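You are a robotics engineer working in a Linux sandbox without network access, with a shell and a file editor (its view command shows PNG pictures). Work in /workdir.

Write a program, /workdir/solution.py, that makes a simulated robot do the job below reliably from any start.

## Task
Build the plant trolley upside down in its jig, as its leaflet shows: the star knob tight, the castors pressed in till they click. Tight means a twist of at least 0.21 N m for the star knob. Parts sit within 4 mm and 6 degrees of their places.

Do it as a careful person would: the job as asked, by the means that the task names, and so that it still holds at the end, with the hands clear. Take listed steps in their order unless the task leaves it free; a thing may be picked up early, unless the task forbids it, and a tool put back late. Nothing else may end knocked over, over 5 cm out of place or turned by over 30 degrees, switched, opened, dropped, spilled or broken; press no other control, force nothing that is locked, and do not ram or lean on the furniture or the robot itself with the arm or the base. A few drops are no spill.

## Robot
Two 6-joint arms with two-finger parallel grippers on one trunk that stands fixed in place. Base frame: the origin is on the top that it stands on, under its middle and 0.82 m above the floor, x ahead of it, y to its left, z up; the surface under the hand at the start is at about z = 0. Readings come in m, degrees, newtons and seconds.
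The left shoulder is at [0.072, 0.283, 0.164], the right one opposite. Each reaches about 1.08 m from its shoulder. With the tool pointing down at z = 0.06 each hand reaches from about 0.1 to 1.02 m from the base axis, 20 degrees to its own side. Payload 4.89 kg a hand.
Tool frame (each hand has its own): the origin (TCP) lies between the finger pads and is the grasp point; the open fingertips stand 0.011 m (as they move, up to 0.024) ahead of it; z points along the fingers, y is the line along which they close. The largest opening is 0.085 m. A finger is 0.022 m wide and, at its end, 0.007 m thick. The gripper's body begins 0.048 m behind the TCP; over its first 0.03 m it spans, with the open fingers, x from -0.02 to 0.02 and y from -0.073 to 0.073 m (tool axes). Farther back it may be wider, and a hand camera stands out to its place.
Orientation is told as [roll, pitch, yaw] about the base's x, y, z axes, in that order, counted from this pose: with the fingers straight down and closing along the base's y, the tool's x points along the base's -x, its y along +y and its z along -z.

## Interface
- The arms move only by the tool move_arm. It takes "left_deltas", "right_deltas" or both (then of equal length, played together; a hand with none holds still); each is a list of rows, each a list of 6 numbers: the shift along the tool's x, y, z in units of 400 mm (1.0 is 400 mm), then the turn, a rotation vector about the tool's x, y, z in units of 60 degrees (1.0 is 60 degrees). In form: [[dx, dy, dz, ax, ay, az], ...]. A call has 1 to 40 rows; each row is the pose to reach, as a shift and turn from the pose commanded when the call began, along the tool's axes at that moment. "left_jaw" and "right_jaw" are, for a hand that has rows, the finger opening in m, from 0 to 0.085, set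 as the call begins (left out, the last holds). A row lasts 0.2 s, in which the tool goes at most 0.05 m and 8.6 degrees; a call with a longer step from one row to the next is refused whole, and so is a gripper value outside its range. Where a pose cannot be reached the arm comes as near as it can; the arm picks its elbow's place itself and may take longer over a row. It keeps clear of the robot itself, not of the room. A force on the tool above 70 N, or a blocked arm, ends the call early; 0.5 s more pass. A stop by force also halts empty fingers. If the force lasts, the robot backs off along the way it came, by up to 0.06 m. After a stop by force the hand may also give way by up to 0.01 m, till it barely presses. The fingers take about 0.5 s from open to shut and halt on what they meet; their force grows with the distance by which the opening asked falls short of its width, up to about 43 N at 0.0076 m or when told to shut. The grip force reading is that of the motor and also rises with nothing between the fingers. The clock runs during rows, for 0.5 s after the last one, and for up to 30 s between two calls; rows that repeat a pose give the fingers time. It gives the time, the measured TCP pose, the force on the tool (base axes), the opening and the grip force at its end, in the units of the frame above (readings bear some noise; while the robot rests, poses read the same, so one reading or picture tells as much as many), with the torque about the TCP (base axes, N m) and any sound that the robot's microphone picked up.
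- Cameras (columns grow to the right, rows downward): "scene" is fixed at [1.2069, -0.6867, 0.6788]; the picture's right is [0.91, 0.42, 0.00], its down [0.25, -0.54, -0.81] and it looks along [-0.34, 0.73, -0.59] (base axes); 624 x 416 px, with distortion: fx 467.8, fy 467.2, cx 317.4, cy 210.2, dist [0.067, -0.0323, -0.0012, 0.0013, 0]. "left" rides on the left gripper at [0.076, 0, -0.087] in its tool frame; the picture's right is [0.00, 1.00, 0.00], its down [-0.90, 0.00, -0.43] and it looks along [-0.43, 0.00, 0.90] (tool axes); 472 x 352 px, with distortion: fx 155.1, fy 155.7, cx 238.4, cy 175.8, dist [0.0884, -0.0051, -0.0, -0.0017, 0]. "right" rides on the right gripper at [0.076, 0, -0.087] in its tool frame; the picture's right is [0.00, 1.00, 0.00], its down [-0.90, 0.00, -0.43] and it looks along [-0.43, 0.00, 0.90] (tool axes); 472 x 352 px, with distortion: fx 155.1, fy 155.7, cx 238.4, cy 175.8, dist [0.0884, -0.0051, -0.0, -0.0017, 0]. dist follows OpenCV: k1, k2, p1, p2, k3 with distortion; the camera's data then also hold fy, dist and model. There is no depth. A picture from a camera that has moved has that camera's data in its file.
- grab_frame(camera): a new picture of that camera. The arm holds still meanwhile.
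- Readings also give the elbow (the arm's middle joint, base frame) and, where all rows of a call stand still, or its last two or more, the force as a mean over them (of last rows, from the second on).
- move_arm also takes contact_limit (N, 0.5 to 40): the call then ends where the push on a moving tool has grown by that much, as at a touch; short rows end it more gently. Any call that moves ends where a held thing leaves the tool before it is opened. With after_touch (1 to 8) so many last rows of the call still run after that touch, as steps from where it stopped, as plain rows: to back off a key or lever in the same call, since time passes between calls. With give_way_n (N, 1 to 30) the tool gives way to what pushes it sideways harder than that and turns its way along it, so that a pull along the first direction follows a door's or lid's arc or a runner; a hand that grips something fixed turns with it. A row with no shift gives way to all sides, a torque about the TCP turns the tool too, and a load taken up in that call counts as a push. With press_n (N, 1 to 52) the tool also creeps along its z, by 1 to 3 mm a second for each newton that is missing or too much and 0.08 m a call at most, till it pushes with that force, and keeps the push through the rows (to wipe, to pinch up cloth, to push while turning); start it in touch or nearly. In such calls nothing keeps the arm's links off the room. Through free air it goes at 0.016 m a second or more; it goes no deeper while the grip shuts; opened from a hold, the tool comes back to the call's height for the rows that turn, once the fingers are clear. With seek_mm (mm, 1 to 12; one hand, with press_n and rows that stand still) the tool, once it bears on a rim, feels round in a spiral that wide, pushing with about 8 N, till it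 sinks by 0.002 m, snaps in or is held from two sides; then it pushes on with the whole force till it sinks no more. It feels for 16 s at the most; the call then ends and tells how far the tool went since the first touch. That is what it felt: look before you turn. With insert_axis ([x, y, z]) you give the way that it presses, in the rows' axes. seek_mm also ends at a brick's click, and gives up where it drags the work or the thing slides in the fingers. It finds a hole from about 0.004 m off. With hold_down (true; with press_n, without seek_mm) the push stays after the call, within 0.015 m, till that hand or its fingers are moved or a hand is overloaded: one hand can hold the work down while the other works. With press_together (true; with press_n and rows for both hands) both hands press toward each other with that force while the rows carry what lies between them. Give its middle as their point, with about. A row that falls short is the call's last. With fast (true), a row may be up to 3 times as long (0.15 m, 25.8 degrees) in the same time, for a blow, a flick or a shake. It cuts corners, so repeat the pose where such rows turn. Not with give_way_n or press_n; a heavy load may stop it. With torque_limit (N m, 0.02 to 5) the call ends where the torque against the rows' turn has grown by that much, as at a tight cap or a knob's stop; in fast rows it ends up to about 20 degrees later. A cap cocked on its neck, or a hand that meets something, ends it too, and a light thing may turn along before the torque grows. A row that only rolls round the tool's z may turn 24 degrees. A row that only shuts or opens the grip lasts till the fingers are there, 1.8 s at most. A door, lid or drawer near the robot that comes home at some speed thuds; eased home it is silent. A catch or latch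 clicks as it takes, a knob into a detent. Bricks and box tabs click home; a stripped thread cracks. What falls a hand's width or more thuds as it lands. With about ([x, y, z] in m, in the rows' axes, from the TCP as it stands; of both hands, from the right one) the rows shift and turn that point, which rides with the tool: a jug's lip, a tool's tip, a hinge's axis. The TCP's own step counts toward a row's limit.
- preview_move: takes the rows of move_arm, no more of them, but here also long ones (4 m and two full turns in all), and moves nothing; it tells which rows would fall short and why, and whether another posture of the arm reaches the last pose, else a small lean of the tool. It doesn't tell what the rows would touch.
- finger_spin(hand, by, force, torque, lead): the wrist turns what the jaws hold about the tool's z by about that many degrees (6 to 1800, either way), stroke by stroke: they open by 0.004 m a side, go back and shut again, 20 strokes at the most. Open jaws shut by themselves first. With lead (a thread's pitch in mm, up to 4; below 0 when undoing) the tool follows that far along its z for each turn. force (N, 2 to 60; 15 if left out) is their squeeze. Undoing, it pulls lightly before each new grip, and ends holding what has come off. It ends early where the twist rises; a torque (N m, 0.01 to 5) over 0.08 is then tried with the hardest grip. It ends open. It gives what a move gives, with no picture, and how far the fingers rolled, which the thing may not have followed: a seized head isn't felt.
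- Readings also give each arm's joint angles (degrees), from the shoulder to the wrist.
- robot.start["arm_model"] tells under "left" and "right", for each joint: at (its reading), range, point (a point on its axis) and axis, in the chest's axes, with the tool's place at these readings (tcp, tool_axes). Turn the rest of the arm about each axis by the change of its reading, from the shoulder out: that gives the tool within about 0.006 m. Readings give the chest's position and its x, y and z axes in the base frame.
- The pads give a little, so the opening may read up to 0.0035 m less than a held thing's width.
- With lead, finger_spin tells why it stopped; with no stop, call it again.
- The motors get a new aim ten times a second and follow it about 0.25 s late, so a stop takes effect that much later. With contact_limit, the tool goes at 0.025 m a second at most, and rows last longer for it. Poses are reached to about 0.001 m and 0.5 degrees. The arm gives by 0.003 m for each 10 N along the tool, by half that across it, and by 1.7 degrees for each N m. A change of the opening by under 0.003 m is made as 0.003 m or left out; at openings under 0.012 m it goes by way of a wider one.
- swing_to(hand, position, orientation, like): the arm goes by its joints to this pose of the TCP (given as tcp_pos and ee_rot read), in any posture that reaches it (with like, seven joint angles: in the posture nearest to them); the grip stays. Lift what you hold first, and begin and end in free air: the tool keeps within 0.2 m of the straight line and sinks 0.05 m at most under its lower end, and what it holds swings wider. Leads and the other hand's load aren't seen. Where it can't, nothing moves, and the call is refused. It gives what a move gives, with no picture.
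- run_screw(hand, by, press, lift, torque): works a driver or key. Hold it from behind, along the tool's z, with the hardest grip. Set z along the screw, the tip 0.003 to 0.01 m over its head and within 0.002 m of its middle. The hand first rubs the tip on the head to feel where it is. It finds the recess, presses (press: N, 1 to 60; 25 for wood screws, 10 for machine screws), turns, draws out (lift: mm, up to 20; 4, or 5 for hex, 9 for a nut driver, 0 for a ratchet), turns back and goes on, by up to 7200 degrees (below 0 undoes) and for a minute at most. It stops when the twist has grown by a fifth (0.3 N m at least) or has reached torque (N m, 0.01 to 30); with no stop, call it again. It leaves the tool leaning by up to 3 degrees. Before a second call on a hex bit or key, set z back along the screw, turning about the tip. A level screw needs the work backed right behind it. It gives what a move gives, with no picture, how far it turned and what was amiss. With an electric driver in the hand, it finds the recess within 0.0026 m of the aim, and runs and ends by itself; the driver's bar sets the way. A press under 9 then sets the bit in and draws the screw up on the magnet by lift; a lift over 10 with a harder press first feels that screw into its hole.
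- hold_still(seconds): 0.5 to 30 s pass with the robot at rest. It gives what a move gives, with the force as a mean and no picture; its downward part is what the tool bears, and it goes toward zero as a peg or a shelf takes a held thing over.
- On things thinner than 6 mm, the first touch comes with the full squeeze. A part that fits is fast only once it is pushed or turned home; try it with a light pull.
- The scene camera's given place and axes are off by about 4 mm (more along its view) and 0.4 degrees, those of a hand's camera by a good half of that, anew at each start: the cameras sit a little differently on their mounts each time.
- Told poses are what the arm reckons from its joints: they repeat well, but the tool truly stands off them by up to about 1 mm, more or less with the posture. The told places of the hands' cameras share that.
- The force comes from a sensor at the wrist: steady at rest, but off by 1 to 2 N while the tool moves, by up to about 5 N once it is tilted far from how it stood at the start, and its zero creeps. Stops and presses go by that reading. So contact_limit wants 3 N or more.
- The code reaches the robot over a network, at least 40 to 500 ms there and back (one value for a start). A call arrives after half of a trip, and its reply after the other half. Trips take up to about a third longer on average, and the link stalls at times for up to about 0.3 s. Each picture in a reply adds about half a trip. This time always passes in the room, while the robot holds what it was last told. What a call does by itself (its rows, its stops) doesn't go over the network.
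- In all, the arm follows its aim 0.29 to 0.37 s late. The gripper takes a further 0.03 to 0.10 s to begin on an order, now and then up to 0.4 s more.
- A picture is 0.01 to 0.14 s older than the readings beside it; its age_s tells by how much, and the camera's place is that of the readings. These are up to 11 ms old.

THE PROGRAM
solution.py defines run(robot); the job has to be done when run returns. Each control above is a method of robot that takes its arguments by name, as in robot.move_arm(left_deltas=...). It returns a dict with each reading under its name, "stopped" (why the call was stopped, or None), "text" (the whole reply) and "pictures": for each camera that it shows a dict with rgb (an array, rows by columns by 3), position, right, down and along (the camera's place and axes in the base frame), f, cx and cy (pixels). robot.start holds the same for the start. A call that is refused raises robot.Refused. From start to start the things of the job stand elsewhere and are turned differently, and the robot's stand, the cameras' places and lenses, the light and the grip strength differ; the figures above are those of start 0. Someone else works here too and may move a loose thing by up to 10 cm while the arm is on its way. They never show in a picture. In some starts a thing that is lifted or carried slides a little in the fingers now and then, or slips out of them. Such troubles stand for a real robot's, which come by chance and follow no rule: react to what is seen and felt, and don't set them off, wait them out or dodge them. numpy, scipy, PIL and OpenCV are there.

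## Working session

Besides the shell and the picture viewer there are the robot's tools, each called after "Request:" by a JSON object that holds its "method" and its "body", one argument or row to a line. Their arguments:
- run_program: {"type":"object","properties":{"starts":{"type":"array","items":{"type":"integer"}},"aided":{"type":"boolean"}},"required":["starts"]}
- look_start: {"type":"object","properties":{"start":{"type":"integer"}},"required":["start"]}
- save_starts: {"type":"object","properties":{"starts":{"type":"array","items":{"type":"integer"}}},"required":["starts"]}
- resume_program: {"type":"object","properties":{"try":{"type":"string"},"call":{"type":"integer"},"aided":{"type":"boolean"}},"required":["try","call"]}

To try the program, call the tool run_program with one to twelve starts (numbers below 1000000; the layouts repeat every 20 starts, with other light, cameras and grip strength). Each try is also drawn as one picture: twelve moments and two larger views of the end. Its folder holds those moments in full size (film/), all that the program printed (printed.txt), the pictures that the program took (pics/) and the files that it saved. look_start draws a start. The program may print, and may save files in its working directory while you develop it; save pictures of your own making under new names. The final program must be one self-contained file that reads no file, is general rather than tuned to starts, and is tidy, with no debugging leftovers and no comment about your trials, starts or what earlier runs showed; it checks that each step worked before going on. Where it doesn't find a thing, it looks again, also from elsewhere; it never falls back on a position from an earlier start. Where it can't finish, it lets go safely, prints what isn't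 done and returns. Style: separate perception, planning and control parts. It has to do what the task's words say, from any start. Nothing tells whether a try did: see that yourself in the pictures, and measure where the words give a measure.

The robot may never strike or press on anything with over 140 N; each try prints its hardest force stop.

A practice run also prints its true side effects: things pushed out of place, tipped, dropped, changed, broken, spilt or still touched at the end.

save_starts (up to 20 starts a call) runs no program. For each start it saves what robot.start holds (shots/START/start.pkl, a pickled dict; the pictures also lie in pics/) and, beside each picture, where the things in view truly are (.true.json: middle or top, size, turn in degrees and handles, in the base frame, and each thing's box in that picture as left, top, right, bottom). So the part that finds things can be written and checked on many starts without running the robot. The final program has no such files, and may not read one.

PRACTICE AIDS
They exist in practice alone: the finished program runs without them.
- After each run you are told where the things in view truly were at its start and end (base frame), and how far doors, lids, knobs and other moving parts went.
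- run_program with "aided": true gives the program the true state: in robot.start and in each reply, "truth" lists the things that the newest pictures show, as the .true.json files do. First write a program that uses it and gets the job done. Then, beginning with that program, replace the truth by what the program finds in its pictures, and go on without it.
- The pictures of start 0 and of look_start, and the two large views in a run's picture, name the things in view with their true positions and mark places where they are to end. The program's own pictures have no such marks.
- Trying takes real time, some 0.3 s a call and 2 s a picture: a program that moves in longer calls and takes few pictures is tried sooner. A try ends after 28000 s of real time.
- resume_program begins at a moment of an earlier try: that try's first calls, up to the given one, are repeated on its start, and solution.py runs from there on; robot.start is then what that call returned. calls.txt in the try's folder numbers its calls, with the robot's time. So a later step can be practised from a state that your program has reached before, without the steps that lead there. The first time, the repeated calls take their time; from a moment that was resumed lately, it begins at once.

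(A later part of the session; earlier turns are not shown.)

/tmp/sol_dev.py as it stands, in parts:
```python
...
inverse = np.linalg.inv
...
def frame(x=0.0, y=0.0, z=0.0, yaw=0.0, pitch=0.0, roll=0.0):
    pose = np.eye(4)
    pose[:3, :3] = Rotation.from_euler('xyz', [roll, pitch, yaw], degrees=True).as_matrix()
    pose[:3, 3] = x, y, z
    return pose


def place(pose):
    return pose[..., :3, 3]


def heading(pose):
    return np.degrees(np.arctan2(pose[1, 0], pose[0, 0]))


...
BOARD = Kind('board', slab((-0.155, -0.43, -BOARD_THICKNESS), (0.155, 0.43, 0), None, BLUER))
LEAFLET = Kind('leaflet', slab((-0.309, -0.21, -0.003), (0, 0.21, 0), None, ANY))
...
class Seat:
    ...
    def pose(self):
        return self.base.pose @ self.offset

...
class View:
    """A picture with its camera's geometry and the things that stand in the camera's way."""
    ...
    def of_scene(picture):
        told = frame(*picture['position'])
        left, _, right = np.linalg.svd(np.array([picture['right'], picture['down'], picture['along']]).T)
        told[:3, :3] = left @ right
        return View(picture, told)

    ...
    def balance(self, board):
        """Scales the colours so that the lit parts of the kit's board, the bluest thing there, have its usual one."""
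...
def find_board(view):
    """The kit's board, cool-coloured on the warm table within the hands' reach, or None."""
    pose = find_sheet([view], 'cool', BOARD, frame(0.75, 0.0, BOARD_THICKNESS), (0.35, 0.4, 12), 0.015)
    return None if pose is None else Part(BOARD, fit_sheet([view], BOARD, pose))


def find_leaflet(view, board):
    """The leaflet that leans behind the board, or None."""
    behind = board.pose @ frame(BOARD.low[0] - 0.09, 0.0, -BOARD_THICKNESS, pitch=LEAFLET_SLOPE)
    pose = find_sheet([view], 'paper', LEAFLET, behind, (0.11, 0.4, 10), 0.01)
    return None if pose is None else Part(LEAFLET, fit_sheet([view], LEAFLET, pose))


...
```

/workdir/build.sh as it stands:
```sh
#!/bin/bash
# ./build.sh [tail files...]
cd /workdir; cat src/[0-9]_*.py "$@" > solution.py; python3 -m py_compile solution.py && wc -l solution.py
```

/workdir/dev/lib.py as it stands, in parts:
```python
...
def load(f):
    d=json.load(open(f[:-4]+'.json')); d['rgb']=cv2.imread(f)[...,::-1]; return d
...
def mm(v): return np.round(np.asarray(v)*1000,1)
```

```bash
cd /workdir/dev && cat > u8.py <<'E'
from lib import *
T={}
for d in sorted(glob.glob('/workdir/shots/*'),key=lambda d:int(d.split('/')[-1])):
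    n=int(d.split('/')[-1])
    for f in glob.glob(d+'/pics/*.true.json'):
        j=json.load(open(f)); j=j if isinstance(j,list) else j.get('things',j)
        for t in j:
            if t['name']=='trolley leaflet': T[n]=t
for d in sorted(glob.glob('/workdir/shots/*'),key=lambda d:int(d.split('/')[-1])):
    n=int(d.split('/')[-1])
    if n<500 or not os.path.exists(d+'/start.pkl'): continue
    st=pickle.load(open(d+'/start.pkl','rb'))
    v=View.of_scene(st['pictures']['scene']); b=find_board(v)
    if b is None: print(n,'NO BOARD'); continue
    v.balance(b); l=find_leaflet(v,b)
    if l is None: print(n,'NO LEAFLET'); continue
    t=T.get(n)
    c=place(l.pose@inverse(frame(x=0.0965,pitch=59)))
    print(n,'board',mm(place(b.pose)[:2]-(0.855,0.09)),'%.1f'%heading(b.pose),'leaf',mm(c[:2]),'%.1f'%heading(l.pose),(mm(c[:2]-t['centre'][:2]),t['yaw']-90) if t else '', 'chest',st['chest position'])
E
python3 u8.py
```

```text
500 board [-0.8  0.3] 0.3 leaf [589.   84.9] -0.6 (array([3. , 2.9]), 0.0) chest [0.0001, -0.0001, 0.1642]
501 board [-3.6  2.3] 0.2 leaf [587.8 137.6] -1.0  chest [0.0001, 0.0001, 0.1641]
502 board [-11.8  -8. ] -0.3 leaf [577.7  62.7] -0.0  chest [0.0001, -0.0, 0.1642]
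503 board [16.4  3.3] 0.3 leaf [601.6 108.4] -1.3  chest [-0.0, -0.0, 0.1639]
504 board [-3.1 -2.1] -0.0 leaf [593.4 120.6] 0.8  chest [0.0001, -0.0001, 0.1641]
505 board [ 7.3 -4.6] 0.2 leaf [597.5 120.1] -0.5 (array([ 8.5, -8.9]), -2.0) chest [0.0, -0.0002, 0.1642]
506 board [10.7  0.3] 0.3 leaf [601.7  88.9] -1.0 (array([25.7,  8.9]), -1.0) chest [-0.0, 0.0, 0.1642]
507 board [ 4.7 -4.4] -0.2 leaf [573.   95.3] 0.6  chest [0.0001, -0.0001, 0.1641]
508 board [ 4.6 -0.6] 0.4 leaf [599.6  47.2] 0.5  chest [-0.0, -0.0001, 0.164]
509 board [-4.3 -0.9] -0.3 leaf [572.2 108.2] -0.5 (array([-4.8, -3.8]), -2.0) chest [0.0002, -0.0001, 0.1639]
510 board [  1.4 -15.5] 0.2 leaf [571.5  48. ] 1.7 (array([ -2.5, -27. ]), 0.0) chest [-0.0, 0.0001, 0.164]
511 board [ 0.6 -1.5] 0.1 leaf [582.   66.8] 3.0 (array([ 0. , -7.2]), 2.0) chest [0.0, 0.0, 0.1639]
512 board [-4.2 -0.3] -0.1 leaf [576.4  62.2] 1.7 (array([-4.6, -6.8]), 0.0) chest [-0.0001, -0.0, 0.164]
513 board [6.9 4. ] 0.2 leaf [605.4  91.8] 0.3 (array([10.4,  1.8]), 0.0) chest [-0.0001, 0.0, 0.1639]
514 board [6.  1.2] 0.1 leaf [588.7  55.2] -2.3 (array([ 6.7, -2.8]), -3.0) chest [0.0001, -0.0001, 0.164]
515 board [  2.5 -12.6] 0.0 leaf [595.5 110.8] 1.4 (array([  2.5, -20.2]), 0.0) chest [0.0001, 0.0001, 0.1642]
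516 board [-1.8 -1.1] 0.3 leaf [587.8 138.3] 1.1  chest [0.0, 0.0001, 0.164]
517 board [-3.3 -5.8] -0.4 leaf [574.   74.8] -1.7 (array([ -7. , -12.2]), -3.0) chest [0.0001, -0.0001, 0.1639]
518 board [ 5.4 -1.7] 0.2 leaf [572.4  84.8] 0.9  chest [-0.0002, 0.0, 0.164]
519 board [ 6.1 -2.9] 0.1 leaf [602.6 131.8] 0.8  chest [0.0, -0.0001, 0.1638]
521 board [1.1 1.9] 0.2 leaf [592.6 141.1] -0.7  chest [-0.0002, 0.0001, 0.1638]
522 board [ 8.  -5.5] -0.0 leaf [603.6  70.3] -0.4 (array([22.6, -0.7]), -1.0) chest [-0.0001, -0.0, 0.1638]
523 board [ 0.8 -4.6] -0.2 leaf [594.4 105.2] -1.2  chest [0.0001, -0.0001, 0.1639]
524 board [ 2.6 -9.2] -0.1 leaf [599.5 114.3] 0.8  chest [0.0, 0.0, 0.1641]
525 board [5.  4.4] 0.3 leaf [602.  136.3] 0.3 (array([13. ,  7.3]), -2.0) chest [0.0002, 0.0001, 0.1639]
526 board [-9.9 -0.4] 0.4 leaf [573.9  78.3] -1.4 (array([-2.1, -1.7]), -1.0) chest [0.0, 0.0, 0.1639]
527 board [-7.4 -5.6] -0.0 leaf [560.1  90.7] 1.4  chest [-0.0001, -0.0, 0.164]
528 board [-10.6   1.6] -0.4 leaf [578.6  50.3] -0.3  chest [-0.0001, 0.0001, 0.164]
529 board [ 6.5 -0.7] 0.2 leaf [583.2 106.4] -0.1 (array([ 6.2, -5.6]), -2.0) chest [-0.0001, -0.0, 0.1639]
530 board [-8.6  4.4] 0.3 leaf [556.9  89.7] -2.9 (array([-17.1,  14.7]), 0.0) chest [0.0001, -0.0, 0.1641]
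531 board [ 4.1 10.9] 0.1 leaf [601.6  93.8] 0.3 (array([19.6, 19.8]), 2.0) chest [0.0001, -0.0, 0.1641]
532 board [1.4 8.8] 0.1 leaf [597.7  83.1] -0.0 (array([16.7, 14.1]), 0.0) chest [0.0002, 0.0001, 0.1641]
533 board [-11.    0.9] -0.3 leaf [580.7  81.1] 1.0  chest [0.0001, 0.0, 0.164]
534 board [-1.8 -8.7] 0.0 leaf [580.8  45.8] -1.5 (array([ -1.2, -12.2]), -3.0) chest [-0.0002, 0.0001, 0.164]
535 board [-6.6  3.1] -0.1 leaf [590.2 133.4] 0.6  chest [0.0001, -0.0, 0.164]
536 board [-1.6 -6.9] -0.3 leaf [593.  134.8] 0.9  chest [0.0, -0.0, 0.1642]
537 board [-11.8  -4.8] -0.4 leaf [573.5  79.2] -1.4 (array([-7.5, -7.8]), -3.0) chest [-0.0, -0.0, 0.1641]
538 board [-2.4 -6.1] -0.1 leaf [562.3  87.3] -0.3 (array([ -8.7, -14.7]), -1.0) chest [-0.0, -0.0002, 0.1641]
539 board [-3.3 -7.8] -0.2 leaf [591.8 132.6] -0.2 (array([-1.2, -4.4]), 1.0) chest [0.0, -0.0001, 0.164]
540 board [5.3 1.7] -0.2 leaf [601.   79.7] 0.3 (array([15. , -2.3]), 0.0) chest [0.0001, 0.0003, 0.164]
541 board [-4.7  7.9] 0.3 leaf [574.4 146.9] -3.0  chest [0.0001, -0.0001, 0.1639]
542 board [15.4 -6.6] 0.7 leaf [607.3  66.5] 0.6 (array([26.3, -5.5]), -1.0) chest [-0.0, -0.0002, 0.1639]
543 board [-5.5  9.7] -0.7 leaf [593.2 130.2] -4.4  chest [0.0002, 0.0, 0.1641]
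544 board [ -2.7 -11.3] 0.1 leaf [593.8 115. ] 0.3 (array([ 3.8, -8. ]), 1.0) chest [-0.0001, -0.0, 0.164]
545 board [ 8.3 -3.7] 0.5 leaf [601.6 123.6] -0.2  chest [-0.0001, 0.0, 0.1639]
546 board [-5.6 -5.5] -0.0 leaf [547.9  33.7] 1.6  chest [0.0, 0.0, 0.164]
547 board [-1.8 -0.1] -0.1 leaf [564.5  92.7] 1.2  chest [-0.0001, -0.0003, 0.164]
548 board [ 5.7 -3.5] -0.1 leaf [584.1  34.7] 1.1 (array([  5.1, -10.3]), 0.0) chest [-0.0, -0.0001, 0.1639]
549 board [ 2.2 -1.7] 0.3 leaf [578.7 106. ] 0.0 (array([ 1.7, -6. ]), -2.0) chest [-0.0001, 0.0001, 0.164]
550 board [-0.5 -5.2] -0.3 leaf [578.3  65.2] 0.9  chest [0.0001, -0.0001, 0.164]
551 board [-4.6 -7.2] 0.1 leaf [578.2  60.2] 3.6 (array([ -3.8, -13.8]), 1.0) chest [-0.0001, 0.0002, 0.1639]
552 board [ 1.5 -0.5] -0.4 leaf [590.9  69.7] 0.5  chest [0.0001, -0.0001, 0.164]
553 board [-1.3 -7.9] 0.3 leaf [588.3  70.4] 1.8 (array([ -6.7, -19.6]), 0.0) chest [0.0001, -0.0002, 0.1643]
554 board [-7.   0.8] -0.0 leaf [585.4  57.7] -1.4 (array([ 3.4, -0.3]), -3.0) chest [-0.0, 0.0, 0.164]
555 board [14.7  9.7] 0.3 leaf [603.3 135.6] 0.5  chest [-0.0001, 0.0001, 0.1641]
556 board [-0.4  8.6] 0.0 leaf [583.3 157.9] 0.7  chest [-0.0, 0.0002, 0.1641]
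557 board [-5.5  0.4] 0.2 leaf [581.3  83.3] -1.2  chest [-0.0, -0.0001, 0.1639]
558 board [  3.2 -15.4] 0.6 leaf [572.8  76.5] 1.2  chest [0.0001, -0.0, 0.1641]
```

```bash
cd /workdir && ./build.sh dev/tail.py
```

```text
2142 solution.py
```

Request:
{"method": "run_program", "body": {
  "starts": [139,140,141,142,143,144,145,146],
  "aided": true
}}

```text
start 139: the program ran to its end; ended at 843 s after 382 calls; force stops 0; side effects: none; picture: runs/027_start139/film.png
truly, at the start (base frame, m): cross beam middle [0.855, -0.125, 0.024], turned 180.0 degrees; wide washer middle [0.95, 0.2, 0.026], turned 90.0 degrees; end guard middle [0.926, -0.295, 0.021], turned 180.0 degrees; castor socket middle [0.955, 0.305, 0.027], turned 90.0 degrees; end guard middle [0.93, -0.204, 0.021], turned 90.0 degrees; castor socket middle [0.955, 0.365, 0.027], turned 90.0 degrees; end guard middle [0.82, -0.299, 0.021], turned -90.0 degrees; castor socket middle [0.955, 0.425, 0.027], turned 90.0 degrees; end guard middle [0.816, -0.207, 0.021], turned 180.0 degrees; castor socket middle [0.955, 0.485, 0.027], turned 90.0 degrees; star knob middle [0.76, 0.2, 0.023], turned 90.0 degrees; twin castor middle [0.755, 0.354, 0.049], turned 90.0 degrees; twin castor middle [0.755, 0.469, 0.049], turned 90.0 degrees; twin castor middle [0.84, 0.354, 0.049], turned 90.0 degrees; twin castor middle [0.84, 0.469, 0.049], turned 90.0 degrees; trolley leaflet middle [0.593, 0.137, 0.133], turned 91.0 degrees
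truly, at the end (base frame, m): cross beam middle [0.855, 0.089, 0.024], turned -180.0 degrees; wide washer middle [0.855, 0.089, 0.037], turned 74.0 degrees; end guard middle [0.854, -0.03, 0.03], turned -90.0 degrees; castor socket middle [0.855, -0.027, 0.032], turned 72.0 degrees; end guard middle [0.735, 0.089, 0.03], turned -180.0 degrees; castor socket middle [0.854, 0.205, 0.032], turned 74.0 degrees; end guard middle [0.855, 0.209, 0.03], turned 90.0 degrees; castor socket middle [0.97, 0.089, 0.032], turned 75.0 degrees; end guard middle [0.974, 0.089, 0.03], turned 0.0 degrees; castor socket middle [0.739, 0.089, 0.032], turned 58.0 degrees; star knob middle [0.855, 0.089, 0.049], turned 61.0 degrees; twin castor middle [0.725, 0.089, 0.059], turned -179.0 degrees; twin castor middle [0.957, 0.089, 0.059], turned -180.0 degrees; twin castor middle [0.855, -0.014, 0.059], turned 89.0 degrees; twin castor middle [0.855, 0.218, 0.059], turned 90.0 degrees; shelf pin middle [0.667, -0.415, 0.005], turned 31.0 degrees
truly, parts that move: island left top drawer slides from 0 (shut) to 351 (open) mm: 0 at the start, 0 to 0 on the way, 0 at the end; island right top drawer slides from 0 (shut) to 351 (open) mm: 0 at the start, 0 to 0 on the way, 0 at the end
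[110 405] == plan end guard left [751.9 -12.4  30. ] yaw -120 tilt 0 cost 12.2 plain lean 25 -> seat [970.   88.6  39. ] yaw -0 tilt 0 0s
The trolley is built.
[382 842] real 1667 s, cpu 152 s

start 140: the program ran to its end; ended at 1317 s after 560 calls; force stops 0; side effects: none; picture: runs/027_start140/film.png
truly, at the start (base frame, m): cross beam middle [0.855, -0.125, 0.024], turned 180.0 degrees; wide washer middle [0.95, 0.2, 0.026], turned 90.0 degrees; end guard middle [0.926, -0.295, 0.021], turned 180.0 degrees; castor socket middle [0.955, 0.305, 0.027], turned 90.0 degrees; end guard middle [0.93, -0.204, 0.021], turned 90.0 degrees; castor socket middle [0.955, 0.365, 0.027], turned 90.0 degrees; end guard middle [0.82, -0.299, 0.021], turned -90.0 degrees; castor socket middle [0.955, 0.425, 0.027], turned 90.0 degrees; end guard middle [0.816, -0.207, 0.021], turned 180.0 degrees; castor socket middle [0.955, 0.485, 0.027], turned 90.0 degrees; star knob middle [0.76, 0.2, 0.023], turned 90.0 degrees; twin castor middle [0.755, 0.354, 0.049], turned 90.0 degrees; twin castor middle [0.755, 0.469, 0.049], turned 90.0 degrees; twin castor middle [0.84, 0.354, 0.049], turned 90.0 degrees; twin castor middle [0.84, 0.469, 0.049], turned 90.0 degrees; pencil middle [0.425, -0.14, 0.004], turned -95.0 degrees
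truly, at the end (base frame, m): cross beam middle [0.855, 0.09, 0.024], turned -180.0 degrees; wide washer middle [0.855, 0.089, 0.037], turned 68.0 degrees; end guard middle [0.856, -0.031, 0.03], turned -89.0 degrees; castor socket middle [0.971, 0.09, 0.032], turned 48.0 degrees; end guard middle [0.735, 0.088, 0.03], turned -180.0 degrees; castor socket middle [0.856, -0.027, 0.032], turned 74.0 degrees; end guard middle [0.855, 0.21, 0.03], turned 90.0 degrees; castor socket middle [0.855, 0.205, 0.032], turned 72.0 degrees; end guard middle [0.975, 0.091, 0.03], turned 1.0 degrees; castor socket middle [0.739, 0.089, 0.032], turned 59.0 degrees; star knob middle [0.855, 0.09, 0.049], turned 7.0 degrees; twin castor middle [0.726, 0.089, 0.059], turned -179.0 degrees; twin castor middle [0.958, 0.09, 0.059], turned -179.0 degrees; twin castor middle [0.855, -0.013, 0.059], turned 90.0 degrees; twin castor middle [0.855, 0.219, 0.059], turned 90.0 degrees; shelf pin middle [0.667, -0.415, 0.005], turned 31.0 degrees
truly, parts that move: island left top drawer slides from 0 (shut) to 351 (open) mm: 0 at the start, 0 to 0 on the way, 0 at the end; island right top drawer slides from 0 (shut) to 351 (open) mm: 0 at the start, 0 to 0 on the way, 0 at the end
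 34 tilt 0 cost 19.3 pinch 33 lean 33 -> stop [776.1 208.9  33. ] yaw 60 tilt 0 2s
[150 369]    ! move_arm ['stopped in row 1 (left hand): the held thing left the tool; the commanded pose is now the measured one']
Trying again: the star knob slipped out.
[151 370] study star knob [794.6 127.   67.1]
[157 380] tumbled star knob at [806.1 167.5  21.6] -> [805.  167.1  15.3] yaw -108 tilt 180 match 0.86 true-est [ 1.1 -0.5 -2.8] dyaw 0 dtilt 0
[157 380] searched star knob True [805.  167.1  15.3] yaw -108 tilt 180 true-est [ 1.1 -0.5 -2.8] dyaw 0 dtilt 0 [([0.805, 0.167, 0.023], -125.0, 180)]
[157 380] == plan star knob left [805.  167.1  15.3] yaw -108 tilt 180 cost 46.8 pinch 16 lean 0 -> stop [750.  -14.3  12. ] yaw -144 tilt 180 9s
[167 412] held star knob  nom 0.41 best 0.44 shift [0. 0. 0.] turn [ 0.  0. -0.] true-est [ 0.7 -1.3 -3.2] dyaw 0 dtilt 0
[171 420] study star knob [749.8 -14.1  25.8]
[178 435] tumbled star knob at [752.  -15.5  21.6] -> [750.4 -14.4  12. ] yaw 143 tilt 180 match 0.78 true-est [-0.1 -1.5  0.5] dyaw 0 dtilt 0
[178 435] searched star knob True [750.4 -14.4  12. ] yaw 143 tilt 180 true-est [-0.1 -1.5  0.5] dyaw 0 dtilt 0 [([0.751, -0.015, 0.023], -164.0, 180)]
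[178 435] == plan star knob right [750.4 -14.4  12. ] yaw 143 tilt 180 cost 39.9 pinch 33 lean 60 -> stop [ 750.  -126.1   27.6] yaw 0 tilt 85 9s
[188 466] held star knob  nom 0.20 best 0.41 shift [ 0. -0. -0.] turn [0. 0. 0.] true-est [ 0.1 -0.1 -0.1] dyaw 0 dtilt 0
[192 475] study star knob [ 750.4 -115.3   28.6]
[199 491] tumbled star knob at [ 746.  -120.5   21.6] -> [ 744.2 -127.8   29.5] yaw -1 tilt 82 match 0.65 true-est [ 0.5 -0.7 -1.3] dyaw 0 dtilt 8
[199 491] searched star knob True [ 744.2 -127.8   29.5] yaw -1 tilt 82 true-est [ 0.5 -0.7 -1.3] dyaw 0 dtilt 8 [([0.745, -0.118, 0.028], -180.0, 90)]
[199 491] == plan star knob right [ 744.2 -127.8   29.5] yaw -1 tilt 82 cost 14.9 pinch 33 lean 55 -> stop [750.  -16.7  33. ] yaw -72 tilt 0 1s
[201 501] sight star knob True 0.75 moved [-0.3  0.4  0. ] 1.5 true-est [ 1.1 -1.1 -1.3] dyaw 0 dtilt 8
[210 519] held star knob  nom 0.20 best 0.41 shift [-0.  0. -0.] turn [-0. -0. -0.] true-est [0.2 0.1 0.1] dyaw 0 dtilt 8
Trying again: the end guard has left its seat.
[363 971] == target 2 ('stop', '[750.1 184.5  38. ] yaw -105 tilt 0')
[369 988] == plan end guard left [976.5  91.2  39. ] yaw 1 tilt 0 cost 19.3 plain lean 27 -> seat [968.7  90.6  39. ] yaw 1 tilt 0 0s
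The trolley is built.
[560 1317] real 2187 s, cpu 227 s

start 141: the program ran to its end; ended at 1468 s after 586 calls; force stops 0; side effects: none; picture: runs/027_start141/film.png
truly, at the start (base frame, m): cross beam middle [0.855, -0.125, 0.024], turned 180.0 degrees; wide washer middle [0.95, 0.2, 0.026], turned 90.0 degrees; end guard middle [0.926, -0.295, 0.021], turned 180.0 degrees; castor socket middle [0.955, 0.305, 0.027], turned 90.0 degrees; end guard middle [0.93, -0.204, 0.021], turned 90.0 degrees; castor socket middle [0.955, 0.365, 0.027], turned 90.0 degrees; end guard middle [0.82, -0.299, 0.021], turned -90.0 degrees; castor socket middle [0.955, 0.425, 0.027], turned 90.0 degrees; end guard middle [0.816, -0.207, 0.021], turned 180.0 degrees; castor socket middle [0.955, 0.485, 0.027], turned 90.0 degrees; star knob middle [0.76, 0.2, 0.023], turned 90.0 degrees; twin castor middle [0.755, 0.354, 0.049], turned 90.0 degrees; twin castor middle [0.755, 0.469, 0.049], turned 90.0 degrees; twin castor middle [0.84, 0.354, 0.049], turned 90.0 degrees; twin castor middle [0.84, 0.469, 0.049], turned 90.0 degrees; trolley leaflet middle [0.579, 0.136, 0.133], turned 88.0 degrees
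truly, at the end (base frame, m): cross beam middle [0.855, 0.09, 0.024], turned -180.0 degrees; wide washer middle [0.856, 0.09, 0.037], turned 66.0 degrees; end guard middle [0.855, -0.03, 0.03], turned -90.0 degrees; castor socket middle [0.856, -0.026, 0.032], turned 74.0 degrees; end guard middle [0.735, 0.089, 0.03], turned -180.0 degrees; end guard middle [0.855, 0.209, 0.03], turned 91.0 degrees; castor socket middle [0.971, 0.09, 0.032], turned 75.0 degrees; end guard middle [0.974, 0.09, 0.03], turned 0.0 degrees; castor socket middle [0.739, 0.089, 0.032], turned 54.0 degrees; star knob middle [0.855, 0.089, 0.049], turned 63.0 degrees; twin castor middle [0.856, -0.013, 0.059], turned 89.0 degrees; twin castor middle [0.958, 0.09, 0.059], turned -180.0 degrees; twin castor middle [0.726, 0.089, 0.059], turned -180.0 degrees; twin castor middle [0.855, 0.219, 0.059], turned 90.0 degrees; shelf pin middle [0.667, -0.415, 0.005], turned 31.0 degrees; shelf pin middle [0.679, -0.432, 0.005], turned -68.0 degrees
truly, parts that move: island left top drawer slides from 0 (shut) to 351 (open) mm: 0 at the start, 0 to 0 on the way, 0 at the end; island right top drawer slides from 0 (shut) to 351 (open) mm: 0 at the start, 0 to 0 on the way, 0 at the end
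  19. ] yaw -115 tilt 87 true-est [-0.4 -0.2  1.1] dyaw 40 dtilt 7 [([0.705, 0.279, 0.034], -75.0, 94)]
[484 1185] == plan castor left [693.3 282.2  19. ] yaw -115 tilt 87 cost 15.6 pinch 38 lean 28 -> stop [749.9  13.6  25.9] yaw 90 tilt 52 18s
[486 1218] sight castor True 0.54 moved [-2.  -0.9  0. ] 1.6 true-est [1.5 0.4 1.1] dyaw 38 dtilt 7
[495 1234] held castor  nom 0.69 best 0.69 shift [0.  0.4 0. ] turn [ 0. -0. -0.] true-est [-0.7 -0.  -2.4] dyaw -0 dtilt 6
[499 1240] study castor [749.8  11.1  45.7]
[506 1256] tumbled castor at [754.9 -19.6  25.1] -> [749.4   7.8  29.7] yaw -81 tilt 114 match 0.74 true-est [ 0.9 -0.5 -0.5] dyaw -3 dtilt 4
[506 1256] searched castor True [749.4   7.8  29.7] yaw -81 tilt 114 true-est [ 0.9 -0.5 -0.5] dyaw -3 dtilt 4 [([0.752, -0.01, 0.036], -84.0, 118)]
[506 1256] == plan castor right [749.4   7.8  29.7] yaw -81 tilt 114 cost 16.7 pinch 38 lean 9 -> stop [ 775.1 -286.4   25.9] yaw 90 tilt 52 16s
[517 1303] held castor  nom 0.47 best 0.63 shift [0. 0. 0.] turn [ 0. -0. -0.] true-est [ 0.4 -0.4  1.1] dyaw -0 dtilt 5
[521 1313] study castor [ 775.5 -288.8   42.8]
[527 1324] tumbled castor at [ 779.1 -304.6   25.1] -> [ 776.2 -277.1   22.9] yaw -80 tilt 96 match 0.65 true-est [-0.  -0.5 -0.8] dyaw -5 dtilt -6
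[527 1324] searched castor True [ 776.2 -277.1   22.9] yaw -80 tilt 96 true-est [-0.  -0.5 -0.8] dyaw -5 dtilt -6 [([0.776, -0.292, 0.034], -85.0, 90)]
[527 1324] == plan castor right [ 776.2 -277.1   22.9] yaw -80 tilt 96 cost 14.7 pinch 38 lean 6 -> stop [ 775.1 -286.4   25.9] yaw 90 tilt 52 17s
[530 1354] sight castor True 0.45 moved [-1.2  0.2  0. ] -0.0 true-est [ 1.2 -0.7 -0.8] dyaw -5 dtilt -6
[538 1366] held castor  nom 0.46 best 0.68 shift [-0. -0.  0.] turn [ 0. -0. -0.] true-est [-0.3 -1.  -0.7] dyaw -0 dtilt -6
[542 1376] study castor [ 775.3 -289.2   47.4]
[548 1386] tumbled castor at [ 854.1 -277.5   37.1] -> [ 856.9 -311.3   52.2] yaw -178 tilt 98 match 0.00 true-est [ -79.7 -126.7  -24.3] dyaw -107 dtilt -47
[554 1406] study castor [ 791.2 -418.6   25.1]
[561 1421] tumbled castor at [ 785.2 -418.6   25.1] -> [ 779.7 -447.2   16.1] yaw 77 tilt 52 match 0.79 true-est [ 0.6 -0.7 -0.8] dyaw -2 dtilt -1
[561 1421] searched castor True [ 779.7 -447.2   16.1] yaw 77 tilt 52 true-est [ 0.6 -0.7 -0.8] dyaw -2 dtilt -1 [([0.785, -0.43, 0.013], 75.0, 51)]
[564 1436] sight castor True 0.61 moved [0.4 0.4 0. ] 1.8 true-est [ 0.7 -1.3 -0.8] dyaw -4 dtilt -1
The trolley is built.
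[586 1468] real 2445 s, cpu 489 s

start 142: the simulator could not run this start; take another

start 143: the program ran to its end; ended at 1460 s after 573 calls; force stops 0; side effects: none; picture: runs/027_start143/film.png
truly, at the start (base frame, m): cross beam middle [0.855, -0.125, 0.024], turned -180.0 degrees; wide washer middle [0.95, 0.2, 0.026], turned 90.0 degrees; end guard middle [0.926, -0.295, 0.021], turned 180.0 degrees; castor socket middle [0.955, 0.305, 0.027], turned 90.0 degrees; end guard middle [0.93, -0.203, 0.021], turned 90.0 degrees; castor socket middle [0.955, 0.365, 0.027], turned 90.0 degrees; end guard middle [0.82, -0.299, 0.021], turned -90.0 degrees; castor socket middle [0.955, 0.425, 0.027], turned 90.0 degrees; end guard middle [0.816, -0.207, 0.021], turned 180.0 degrees; castor socket middle [0.955, 0.485, 0.027], turned 90.0 degrees; star knob middle [0.76, 0.2, 0.023], turned 90.0 degrees; twin castor middle [0.755, 0.354, 0.049], turned 90.0 degrees; twin castor middle [0.755, 0.469, 0.049], turned 90.0 degrees; twin castor middle [0.84, 0.354, 0.049], turned 90.0 degrees; twin castor middle [0.84, 0.469, 0.049], turned 90.0 degrees; blue cordless driver direction switch middle [0.395, 0.669, 0.027], slid to 0.0 (shut 0.0, open 0.014)
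truly, at the end (base frame, m): cross beam middle [0.855, 0.089, 0.024], turned -180.0 degrees; wide washer middle [0.854, 0.09, 0.037], turned 76.0 degrees; end guard middle [0.854, -0.031, 0.03], turned -90.0 degrees; castor socket middle [0.971, 0.09, 0.032], turned 88.0 degrees; end guard middle [0.735, 0.089, 0.03], turned -180.0 degrees; castor socket middle [0.855, -0.027, 0.032], turned 71.0 degrees; end guard middle [0.855, 0.209, 0.03], turned 90.0 degrees; castor socket middle [0.855, 0.206, 0.032], turned -16.0 degrees; end guard middle [0.974, 0.09, 0.03], turned 1.0 degrees; castor socket middle [0.739, 0.089, 0.032], turned 64.0 degrees; star knob middle [0.855, 0.089, 0.049], turned 65.0 degrees; twin castor middle [0.855, -0.013, 0.059], turned 89.0 degrees; twin castor middle [0.957, 0.09, 0.059], turned -179.0 degrees; twin castor middle [0.725, 0.089, 0.059], turned -179.0 degrees; twin castor middle [0.855, 0.219, 0.059], turned 89.0 degrees; shelf pin middle [0.667, -0.415, 0.005], turned 31.0 degrees
truly, parts that move: blue cordless driver direction switch slides from 0 (shut) to 14 (open) mm: 0 at the start, 0 to 0 on the way, 0 at the end; island left top drawer slides from 0 (shut) to 351 (open) mm: 0 at the start, 0 to 0 on the way, 0 at the end; island right top drawer slides from 0 (shut) to 351 (open) mm: 0 at the start, 0 to 0 on the way, 0 at the end
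 -> [893.3 -96.3  36.7] yaw 180 tilt 1 match 0.54 true-est [-30.2   0.5  -0.7] dyaw 0 dtilt -1
[105 316] searched cross beam True [893.3 -96.3  36.7] yaw 180 tilt 1 true-est [-30.2   0.5  -0.7] dyaw 0 dtilt -1 [([0.863, -0.096, 0.024], 180.0, 0)]
[108 331] sight cross beam False 0.47 moved [0. 0. 0.] 0.0 true-est [-30.2   0.5  -0.7] dyaw 0 dtilt -1
Trying again: the cross beam is not where it was.
[109 333] study cross beam [893.2 -96.5  24.7]
[115 346] tumbled cross beam at [895.6 -98.2  25.2] -> [893.9 -96.4  36.1] yaw 180 tilt 0 match 0.51 true-est [-30.8   0.5  -0.1] dyaw 0 dtilt -0
[115 346] searched cross beam True [893.9 -96.4  36.1] yaw 180 tilt 0 true-est [-30.8   0.5  -0.1] dyaw 0 dtilt -0 [([0.863, -0.096, 0.024], 180.0, 0)]
[115 346] == plan cross beam right [893.9 -96.4  36.1] yaw 180 tilt 0 cost 13.6 plain lean 23 -> seat [853.1  90.   36. ] yaw 0 tilt 0 0s
[118 362] sight cross beam False 0.46 moved [0. 0. 0.] 0.0 true-est [-30.8   0.5  -0.1] dyaw 0 dtilt -0
Trying again: the cross beam is not where it was.
[119 364] study cross beam [893.8 -96.5  24.1]
[125 376] tumbled cross beam at [892.6 -95.2  25.2] -> [889.4 -96.1  36.2] yaw 180 tilt 0 match 0.49 true-est [-26.4   0.   -0.2] dyaw 0 dtilt -0
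[131 397] study cross beam [988.6 -95.1  25.2]
[138 415] tumbled cross beam at [985.6 -95.1  25.2] -> [912.6 -96.3  36.3] yaw 180 tilt 0 match 0.46 true-est [-49.6   0.4  -0.3] dyaw 0 dtilt -0
[138 415] study cross beam [745.6 -95.4  25.2]
[145 438] tumbled cross beam at [742.6 -95.4  25.2] -> [826.1 -96.4  36.1] yaw -0 tilt 0 match 0.44 true-est [36.9  0.4 -0.1] dyaw 0 dtilt -0
[145 438] study cross beam [1009.5   33.9   25.2]
[152 462] study cross beam [1009.3  132.9   25.2]
[183 530] study cross beam [895.6 -95.2  25.2]
[190 550] tumbled cross beam at [844.6 -98.3  25.2] -> [863.  -96.3  37. ] yaw 180 tilt 2 match 0.77 true-est [ 0.1 -0.1 -1. ] dyaw 0 dtilt -2
[190 550] searched cross beam True [863.  -96.3  37. ] yaw 180 tilt 2 true-est [ 0.1 -0.1 -1. ] dyaw 0 dtilt -2 [([0.863, -0.096, 0.024], 180.0, 0)]
[190 550] == plan cross beam right [863.  -96.3  37. ] yaw 180 tilt 2 cost 14.0 plain lean 4 -> seat [853.1  90.   36. ] yaw 0 tilt 0 0s
[265 867] == plan end guard left [751.2 -35.8  30. ] yaw -120 tilt 0 cost 12.5 plain lean 25 -> seat [970.5  91.5  39. ] yaw 0 tilt 0 0s
Trying again: the end guard has left its seat.
[394 1122] == target 2 ('stop', '[774.2 260.7  38. ] yaw -135 tilt 0')
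The trolley is built.
[573 1460] real 2222 s, cpu 220 s

start 144: the program ran to its end; ended at 855 s after 394 calls; force stops 0; side effects: none; picture: runs/027_start144/film.png
truly, at the start (base frame, m): cross beam middle [0.855, -0.125, 0.024], turned -180.0 degrees; wide washer middle [0.95, 0.2, 0.026], turned 90.0 degrees; end guard middle [0.926, -0.295, 0.021], turned 180.0 degrees; castor socket middle [0.955, 0.305, 0.027], turned 90.0 degrees; end guard middle [0.93, -0.203, 0.021], turned 90.0 degrees; castor socket middle [0.955, 0.365, 0.027], turned 90.0 degrees; end guard middle [0.82, -0.299, 0.021], turned -90.0 degrees; castor socket middle [0.955, 0.425, 0.027], turned 90.0 degrees; end guard middle [0.816, -0.207, 0.021], turned 180.0 degrees; castor socket middle [0.955, 0.485, 0.027], turned 90.0 degrees; star knob middle [0.76, 0.2, 0.023], turned 90.0 degrees; twin castor middle [0.755, 0.354, 0.049], turned 90.0 degrees; twin castor middle [0.755, 0.469, 0.049], turned 90.0 degrees; twin castor middle [0.84, 0.354, 0.049], turned 90.0 degrees; twin castor middle [0.84, 0.469, 0.049], turned 90.0 degrees; trolley leaflet middle [0.59, 0.123, 0.133], turned 91.0 degrees
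truly, at the end (base frame, m): cross beam middle [0.855, 0.089, 0.024], turned -180.0 degrees; wide washer middle [0.855, 0.089, 0.037], turned 75.0 degrees; end guard middle [0.855, -0.03, 0.03], turned -91.0 degrees; castor socket middle [0.971, 0.089, 0.032], turned 73.0 degrees; end guard middle [0.736, 0.089, 0.03], turned -180.0 degrees; castor socket middle [0.856, -0.027, 0.032], turned 74.0 degrees; end guard middle [0.855, 0.209, 0.03], turned 90.0 degrees; castor socket middle [0.855, 0.205, 0.032], turned 72.0 degrees; end guard middle [0.975, 0.089, 0.03], turned 0.0 degrees; castor socket middle [0.74, 0.089, 0.032], turned 51.0 degrees; star knob middle [0.855, 0.089, 0.049], turned 78.0 degrees; twin castor middle [0.855, -0.013, 0.059], turned 90.0 degrees; twin castor middle [0.958, 0.09, 0.059], turned 180.0 degrees; twin castor middle [0.726, 0.088, 0.059], turned -179.0 degrees; twin castor middle [0.855, 0.219, 0.059], turned 90.0 degrees; shelf pin middle [0.667, -0.415, 0.005], turned 31.0 degrees
truly, parts that move: island left top drawer slides from 0 (shut) to 351 (open) mm: 0 at the start, 0 to 0 on the way, 0 at the end; island right top drawer slides from 0 (shut) to 351 (open) mm: 0 at the start, 0 to 0 on the way, 0 at the end
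[360 807] held castor SLID nom 0.46 best 0.78 shift [-0.9  0.1 12.5] turn [ 0.1  8.2 -0.1] true-est [-0.3 -0.8  2.3] dyaw -0 dtilt -0
Trying again: the castor slid in the fingers.
[360 807] == target 0 ('stop', '[856.2 -24.6  45. ] yaw 135 tilt 0')
The trolley is built.
[394 855] real 1611 s, cpu 148 s

start 145: the program ran to its end; ended at 1037 s after 467 calls; force stops 0; side effects: none; picture: runs/027_start145/film.png
truly, at the start (base frame, m): cross beam middle [0.855, -0.125, 0.024], turned 180.0 degrees; wide washer middle [0.95, 0.2, 0.026], turned 90.0 degrees; end guard middle [0.926, -0.295, 0.021], turned 180.0 degrees; castor socket middle [0.955, 0.305, 0.027], turned 90.0 degrees; end guard middle [0.93, -0.204, 0.021], turned 90.0 degrees; castor socket middle [0.955, 0.365, 0.027], turned 90.0 degrees; end guard middle [0.82, -0.299, 0.021], turned -90.0 degrees; castor socket middle [0.955, 0.425, 0.027], turned 90.0 degrees; end guard middle [0.816, -0.207, 0.021], turned 180.0 degrees; castor socket middle [0.955, 0.485, 0.027], turned 90.0 degrees; star knob middle [0.76, 0.2, 0.023], turned 90.0 degrees; twin castor middle [0.755, 0.354, 0.049], turned 90.0 degrees; twin castor middle [0.755, 0.469, 0.049], turned 90.0 degrees; twin castor middle [0.84, 0.354, 0.049], turned 90.0 degrees; twin castor middle [0.84, 0.469, 0.049], turned 90.0 degrees; trolley leaflet middle [0.589, 0.129, 0.133], turned 88.0 degrees
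truly, at the end (base frame, m): cross beam middle [0.855, 0.089, 0.024], turned -180.0 degrees; wide washer middle [0.855, 0.089, 0.037], turned 74.0 degrees; end guard middle [0.855, -0.031, 0.03], turned -90.0 degrees; castor socket middle [0.855, -0.028, 0.032], turned 19.0 degrees; end guard middle [0.735, 0.088, 0.03], turned 180.0 degrees; castor socket middle [0.855, 0.204, 0.032], turned 72.0 degrees; end guard middle [0.855, 0.208, 0.03], turned 90.0 degrees; castor socket middle [0.972, 0.089, 0.032], turned 69.0 degrees; end guard middle [0.975, 0.089, 0.03], turned 0.0 degrees; castor socket middle [0.739, 0.088, 0.032], turned 58.0 degrees; star knob middle [0.855, 0.088, 0.049], turned 61.0 degrees; twin castor middle [0.726, 0.088, 0.059], turned -179.0 degrees; twin castor middle [0.855, 0.218, 0.059], turned 90.0 degrees; twin castor middle [0.855, -0.014, 0.059], turned 90.0 degrees; twin castor middle [0.958, 0.089, 0.059], turned -179.0 degrees; shelf pin middle [0.667, -0.415, 0.005], turned 31.0 degrees
truly, parts that move: island left top drawer slides from 0 (shut) to 351 (open) mm: 0 at the start, 0 to 0 on the way, 0 at the end; island right top drawer slides from 0 (shut) to 351 (open) mm: 0 at the start, 0 to 0 on the way, 0 at the end
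207], 90), ('end guard', [0.93, -0.295], 180), ('socket', [0.955, 0.484], 0), ('socket', [0.955, 0.305], 0), ('socket', [0.955, 0.365], 0), ('socket', [0.955, 0.424], 0), ('castor', [0.841, 0.34], 92), ('castor', [0.755, 0.34], 90), ('castor', [0.84, 0.456], 87)]
[113 408]    ! finger_spin ['fingers rolled: 720.0', 'stopped: the grip shut on nothing']
Trying again: the star knob does not seem to sit right.
[117 415] study star knob [854.3  90.2  49.5]
[124 429] tumbled star knob at [856.7  90.   45.6] -> [855.2  89.7  60. ] yaw -30 tilt 0 match 0.89 true-est [-0.8 -0.8  1.5] dyaw 0 dtilt -0
[124 429] searched star knob True [855.2  89.7  60. ] yaw -30 tilt 0 true-est [-0.8 -0.8  1.5] dyaw 0 dtilt -0 [([0.855, 0.09, 0.051], -156.0, 0)]
[136 490]    ! move_arm ['left hand out of reach, approached as far as the arm can: row 2 (row 2: joint 3 at its end (1 is at the shoulder); short by 0.004 m and 0.0 degrees)', 'the left forearm leant on something, up to 30 N']
[138 500]    ! move_arm ['the left forearm leant on something, up to 30 N']
[152 518] == plan end guard left [751.3 -11.8  30. ] yaw -120 tilt 0 cost 12.7 plain lean 23 -> seat [969.1  88.8  39. ] yaw -0 tilt 0 0s
[185 580]    ! move_arm ['stopped in row 8 (right hand): the held thing left the tool; the commanded pose is now the measured one']
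Trying again: the end guard slipped out.
[191 589] study end guard [ 805.6 -108.    27.3]
[198 603] tumbled end guard at [ 802.6 -111.    27.3] -> [ 808.3 -103.9   30. ] yaw -124 tilt 0 match 0.98 true-est [-0.2  0.   0. ] dyaw 1 dtilt 0
[198 603] searched end guard True [ 808.3 -103.9   30. ] yaw -124 tilt 0 true-est [-0.2  0.   0. ] dyaw 1 dtilt 0 [([0.806, -0.107, 0.021], -123.0, 0)]
[337 827]    ! move_arm ['stopped in row 9 (left hand): the held thing left the tool; the commanded pose is now the measured one']
Trying again: the socket slipped out.
[342 836] study socket [901.7 180.   18.6]
[349 850] tumbled socket at [898.7 174.   30.6] -> [894.1 172.5  38. ] yaw -2 tilt 0 match 0.93 true-est [-0.1  0.5  0. ] dyaw 0 dtilt 0
[349 850] searched socket True [894.1 172.5  38. ] yaw -2 tilt 0 true-est [-0.1  0.5  0. ] dyaw 0 dtilt 0 [([0.894, 0.173, 0.025], 66.0, 0)]
[379 909] held castor SLID nom 0.51 best 0.88 shift [-8.1  0.  14.4] turn [-0.  -0.6  0. ] true-est [1.2 0.1 0.7] dyaw 1 dtilt 1
Trying again: the castor slid in the fingers.
[379 909] == target 0 ('seat', '[971.3  90.2  45. ] yaw -179 tilt 0')
The trolley is built.
[467 1037] real 1984 s, cpu 300 s

start 146: the program ran to its end; ended at 953 s after 422 calls; force stops 0; side effects: none; picture: runs/027_start146/film.png
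truly, at the start (base frame, m): cross beam middle [0.855, -0.125, 0.024], turned -180.0 degrees; wide washer middle [0.95, 0.2, 0.026], turned 90.0 degrees; end guard middle [0.926, -0.295, 0.021], turned 180.0 degrees; castor socket middle [0.955, 0.305, 0.027], turned 90.0 degrees; end guard middle [0.93, -0.203, 0.021], turned 90.0 degrees; castor socket middle [0.955, 0.365, 0.027], turned 90.0 degrees; end guard middle [0.82, -0.299, 0.021], turned -90.0 degrees; castor socket middle [0.955, 0.425, 0.027], turned 90.0 degrees; end guard middle [0.816, -0.207, 0.021], turned 180.0 degrees; castor socket middle [0.955, 0.485, 0.027], turned 90.0 degrees; star knob middle [0.76, 0.2, 0.023], turned 90.0 degrees; twin castor middle [0.755, 0.354, 0.049], turned 90.0 degrees; twin castor middle [0.755, 0.469, 0.049], turned 90.0 degrees; twin castor middle [0.84, 0.354, 0.049], turned 90.0 degrees; twin castor middle [0.84, 0.469, 0.049], turned 90.0 degrees; wooden dowel middle [0.416, 0.385, 0.007], turned -91.0 degrees
truly, at the end (base frame, m): cross beam middle [0.856, 0.091, 0.024], turned -179.0 degrees; wide washer middle [0.855, 0.09, 0.037], turned 68.0 degrees; end guard middle [0.856, -0.029, 0.03], turned -90.0 degrees; castor socket middle [0.972, 0.091, 0.032], turned 45.0 degrees; end guard middle [0.736, 0.09, 0.03], turned -180.0 degrees; castor socket middle [0.856, -0.026, 0.032], turned 73.0 degrees; end guard middle [0.856, 0.211, 0.03], turned 90.0 degrees; castor socket middle [0.856, 0.206, 0.032], turned 70.0 degrees; end guard middle [0.976, 0.091, 0.03], turned 0.0 degrees; castor socket middle [0.74, 0.09, 0.032], turned 57.0 degrees; star knob middle [0.856, 0.09, 0.049], turned 63.0 degrees; twin castor middle [0.856, -0.012, 0.059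], turned 91.0 degrees; twin castor middle [0.958, 0.091, 0.059], turned -179.0 degrees; twin castor middle [0.726, 0.089, 0.059], turned -179.0 degrees; twin castor middle [0.856, 0.22, 0.059], turned 90.0 degrees; shelf pin middle [0.667, -0.415, 0.005], turned 31.0 degrees
truly, parts that move: island left top drawer slides from 0 (shut) to 351 (open) mm: 0 at the start, 0 to 0 on the way, 0 at the end; island right top drawer slides from 0 (shut) to 351 (open) mm: 0 at the start, 0 to 0 on the way, 0 at the end
Trying again: the end guard has left its seat.
[223 619] == target 2 ('stop', '[749.7 210.2  38. ] yaw 75 tilt 0')
[229 635] == plan end guard left [975.6  92.2  39. ] yaw 1 tilt 0 cost 17.7 plain lean 27 -> seat [968.9  91.1  39. ] yaw 1 tilt 0 0s
The trolley is built.
[422 953] real 1764 s, cpu 162 s
```

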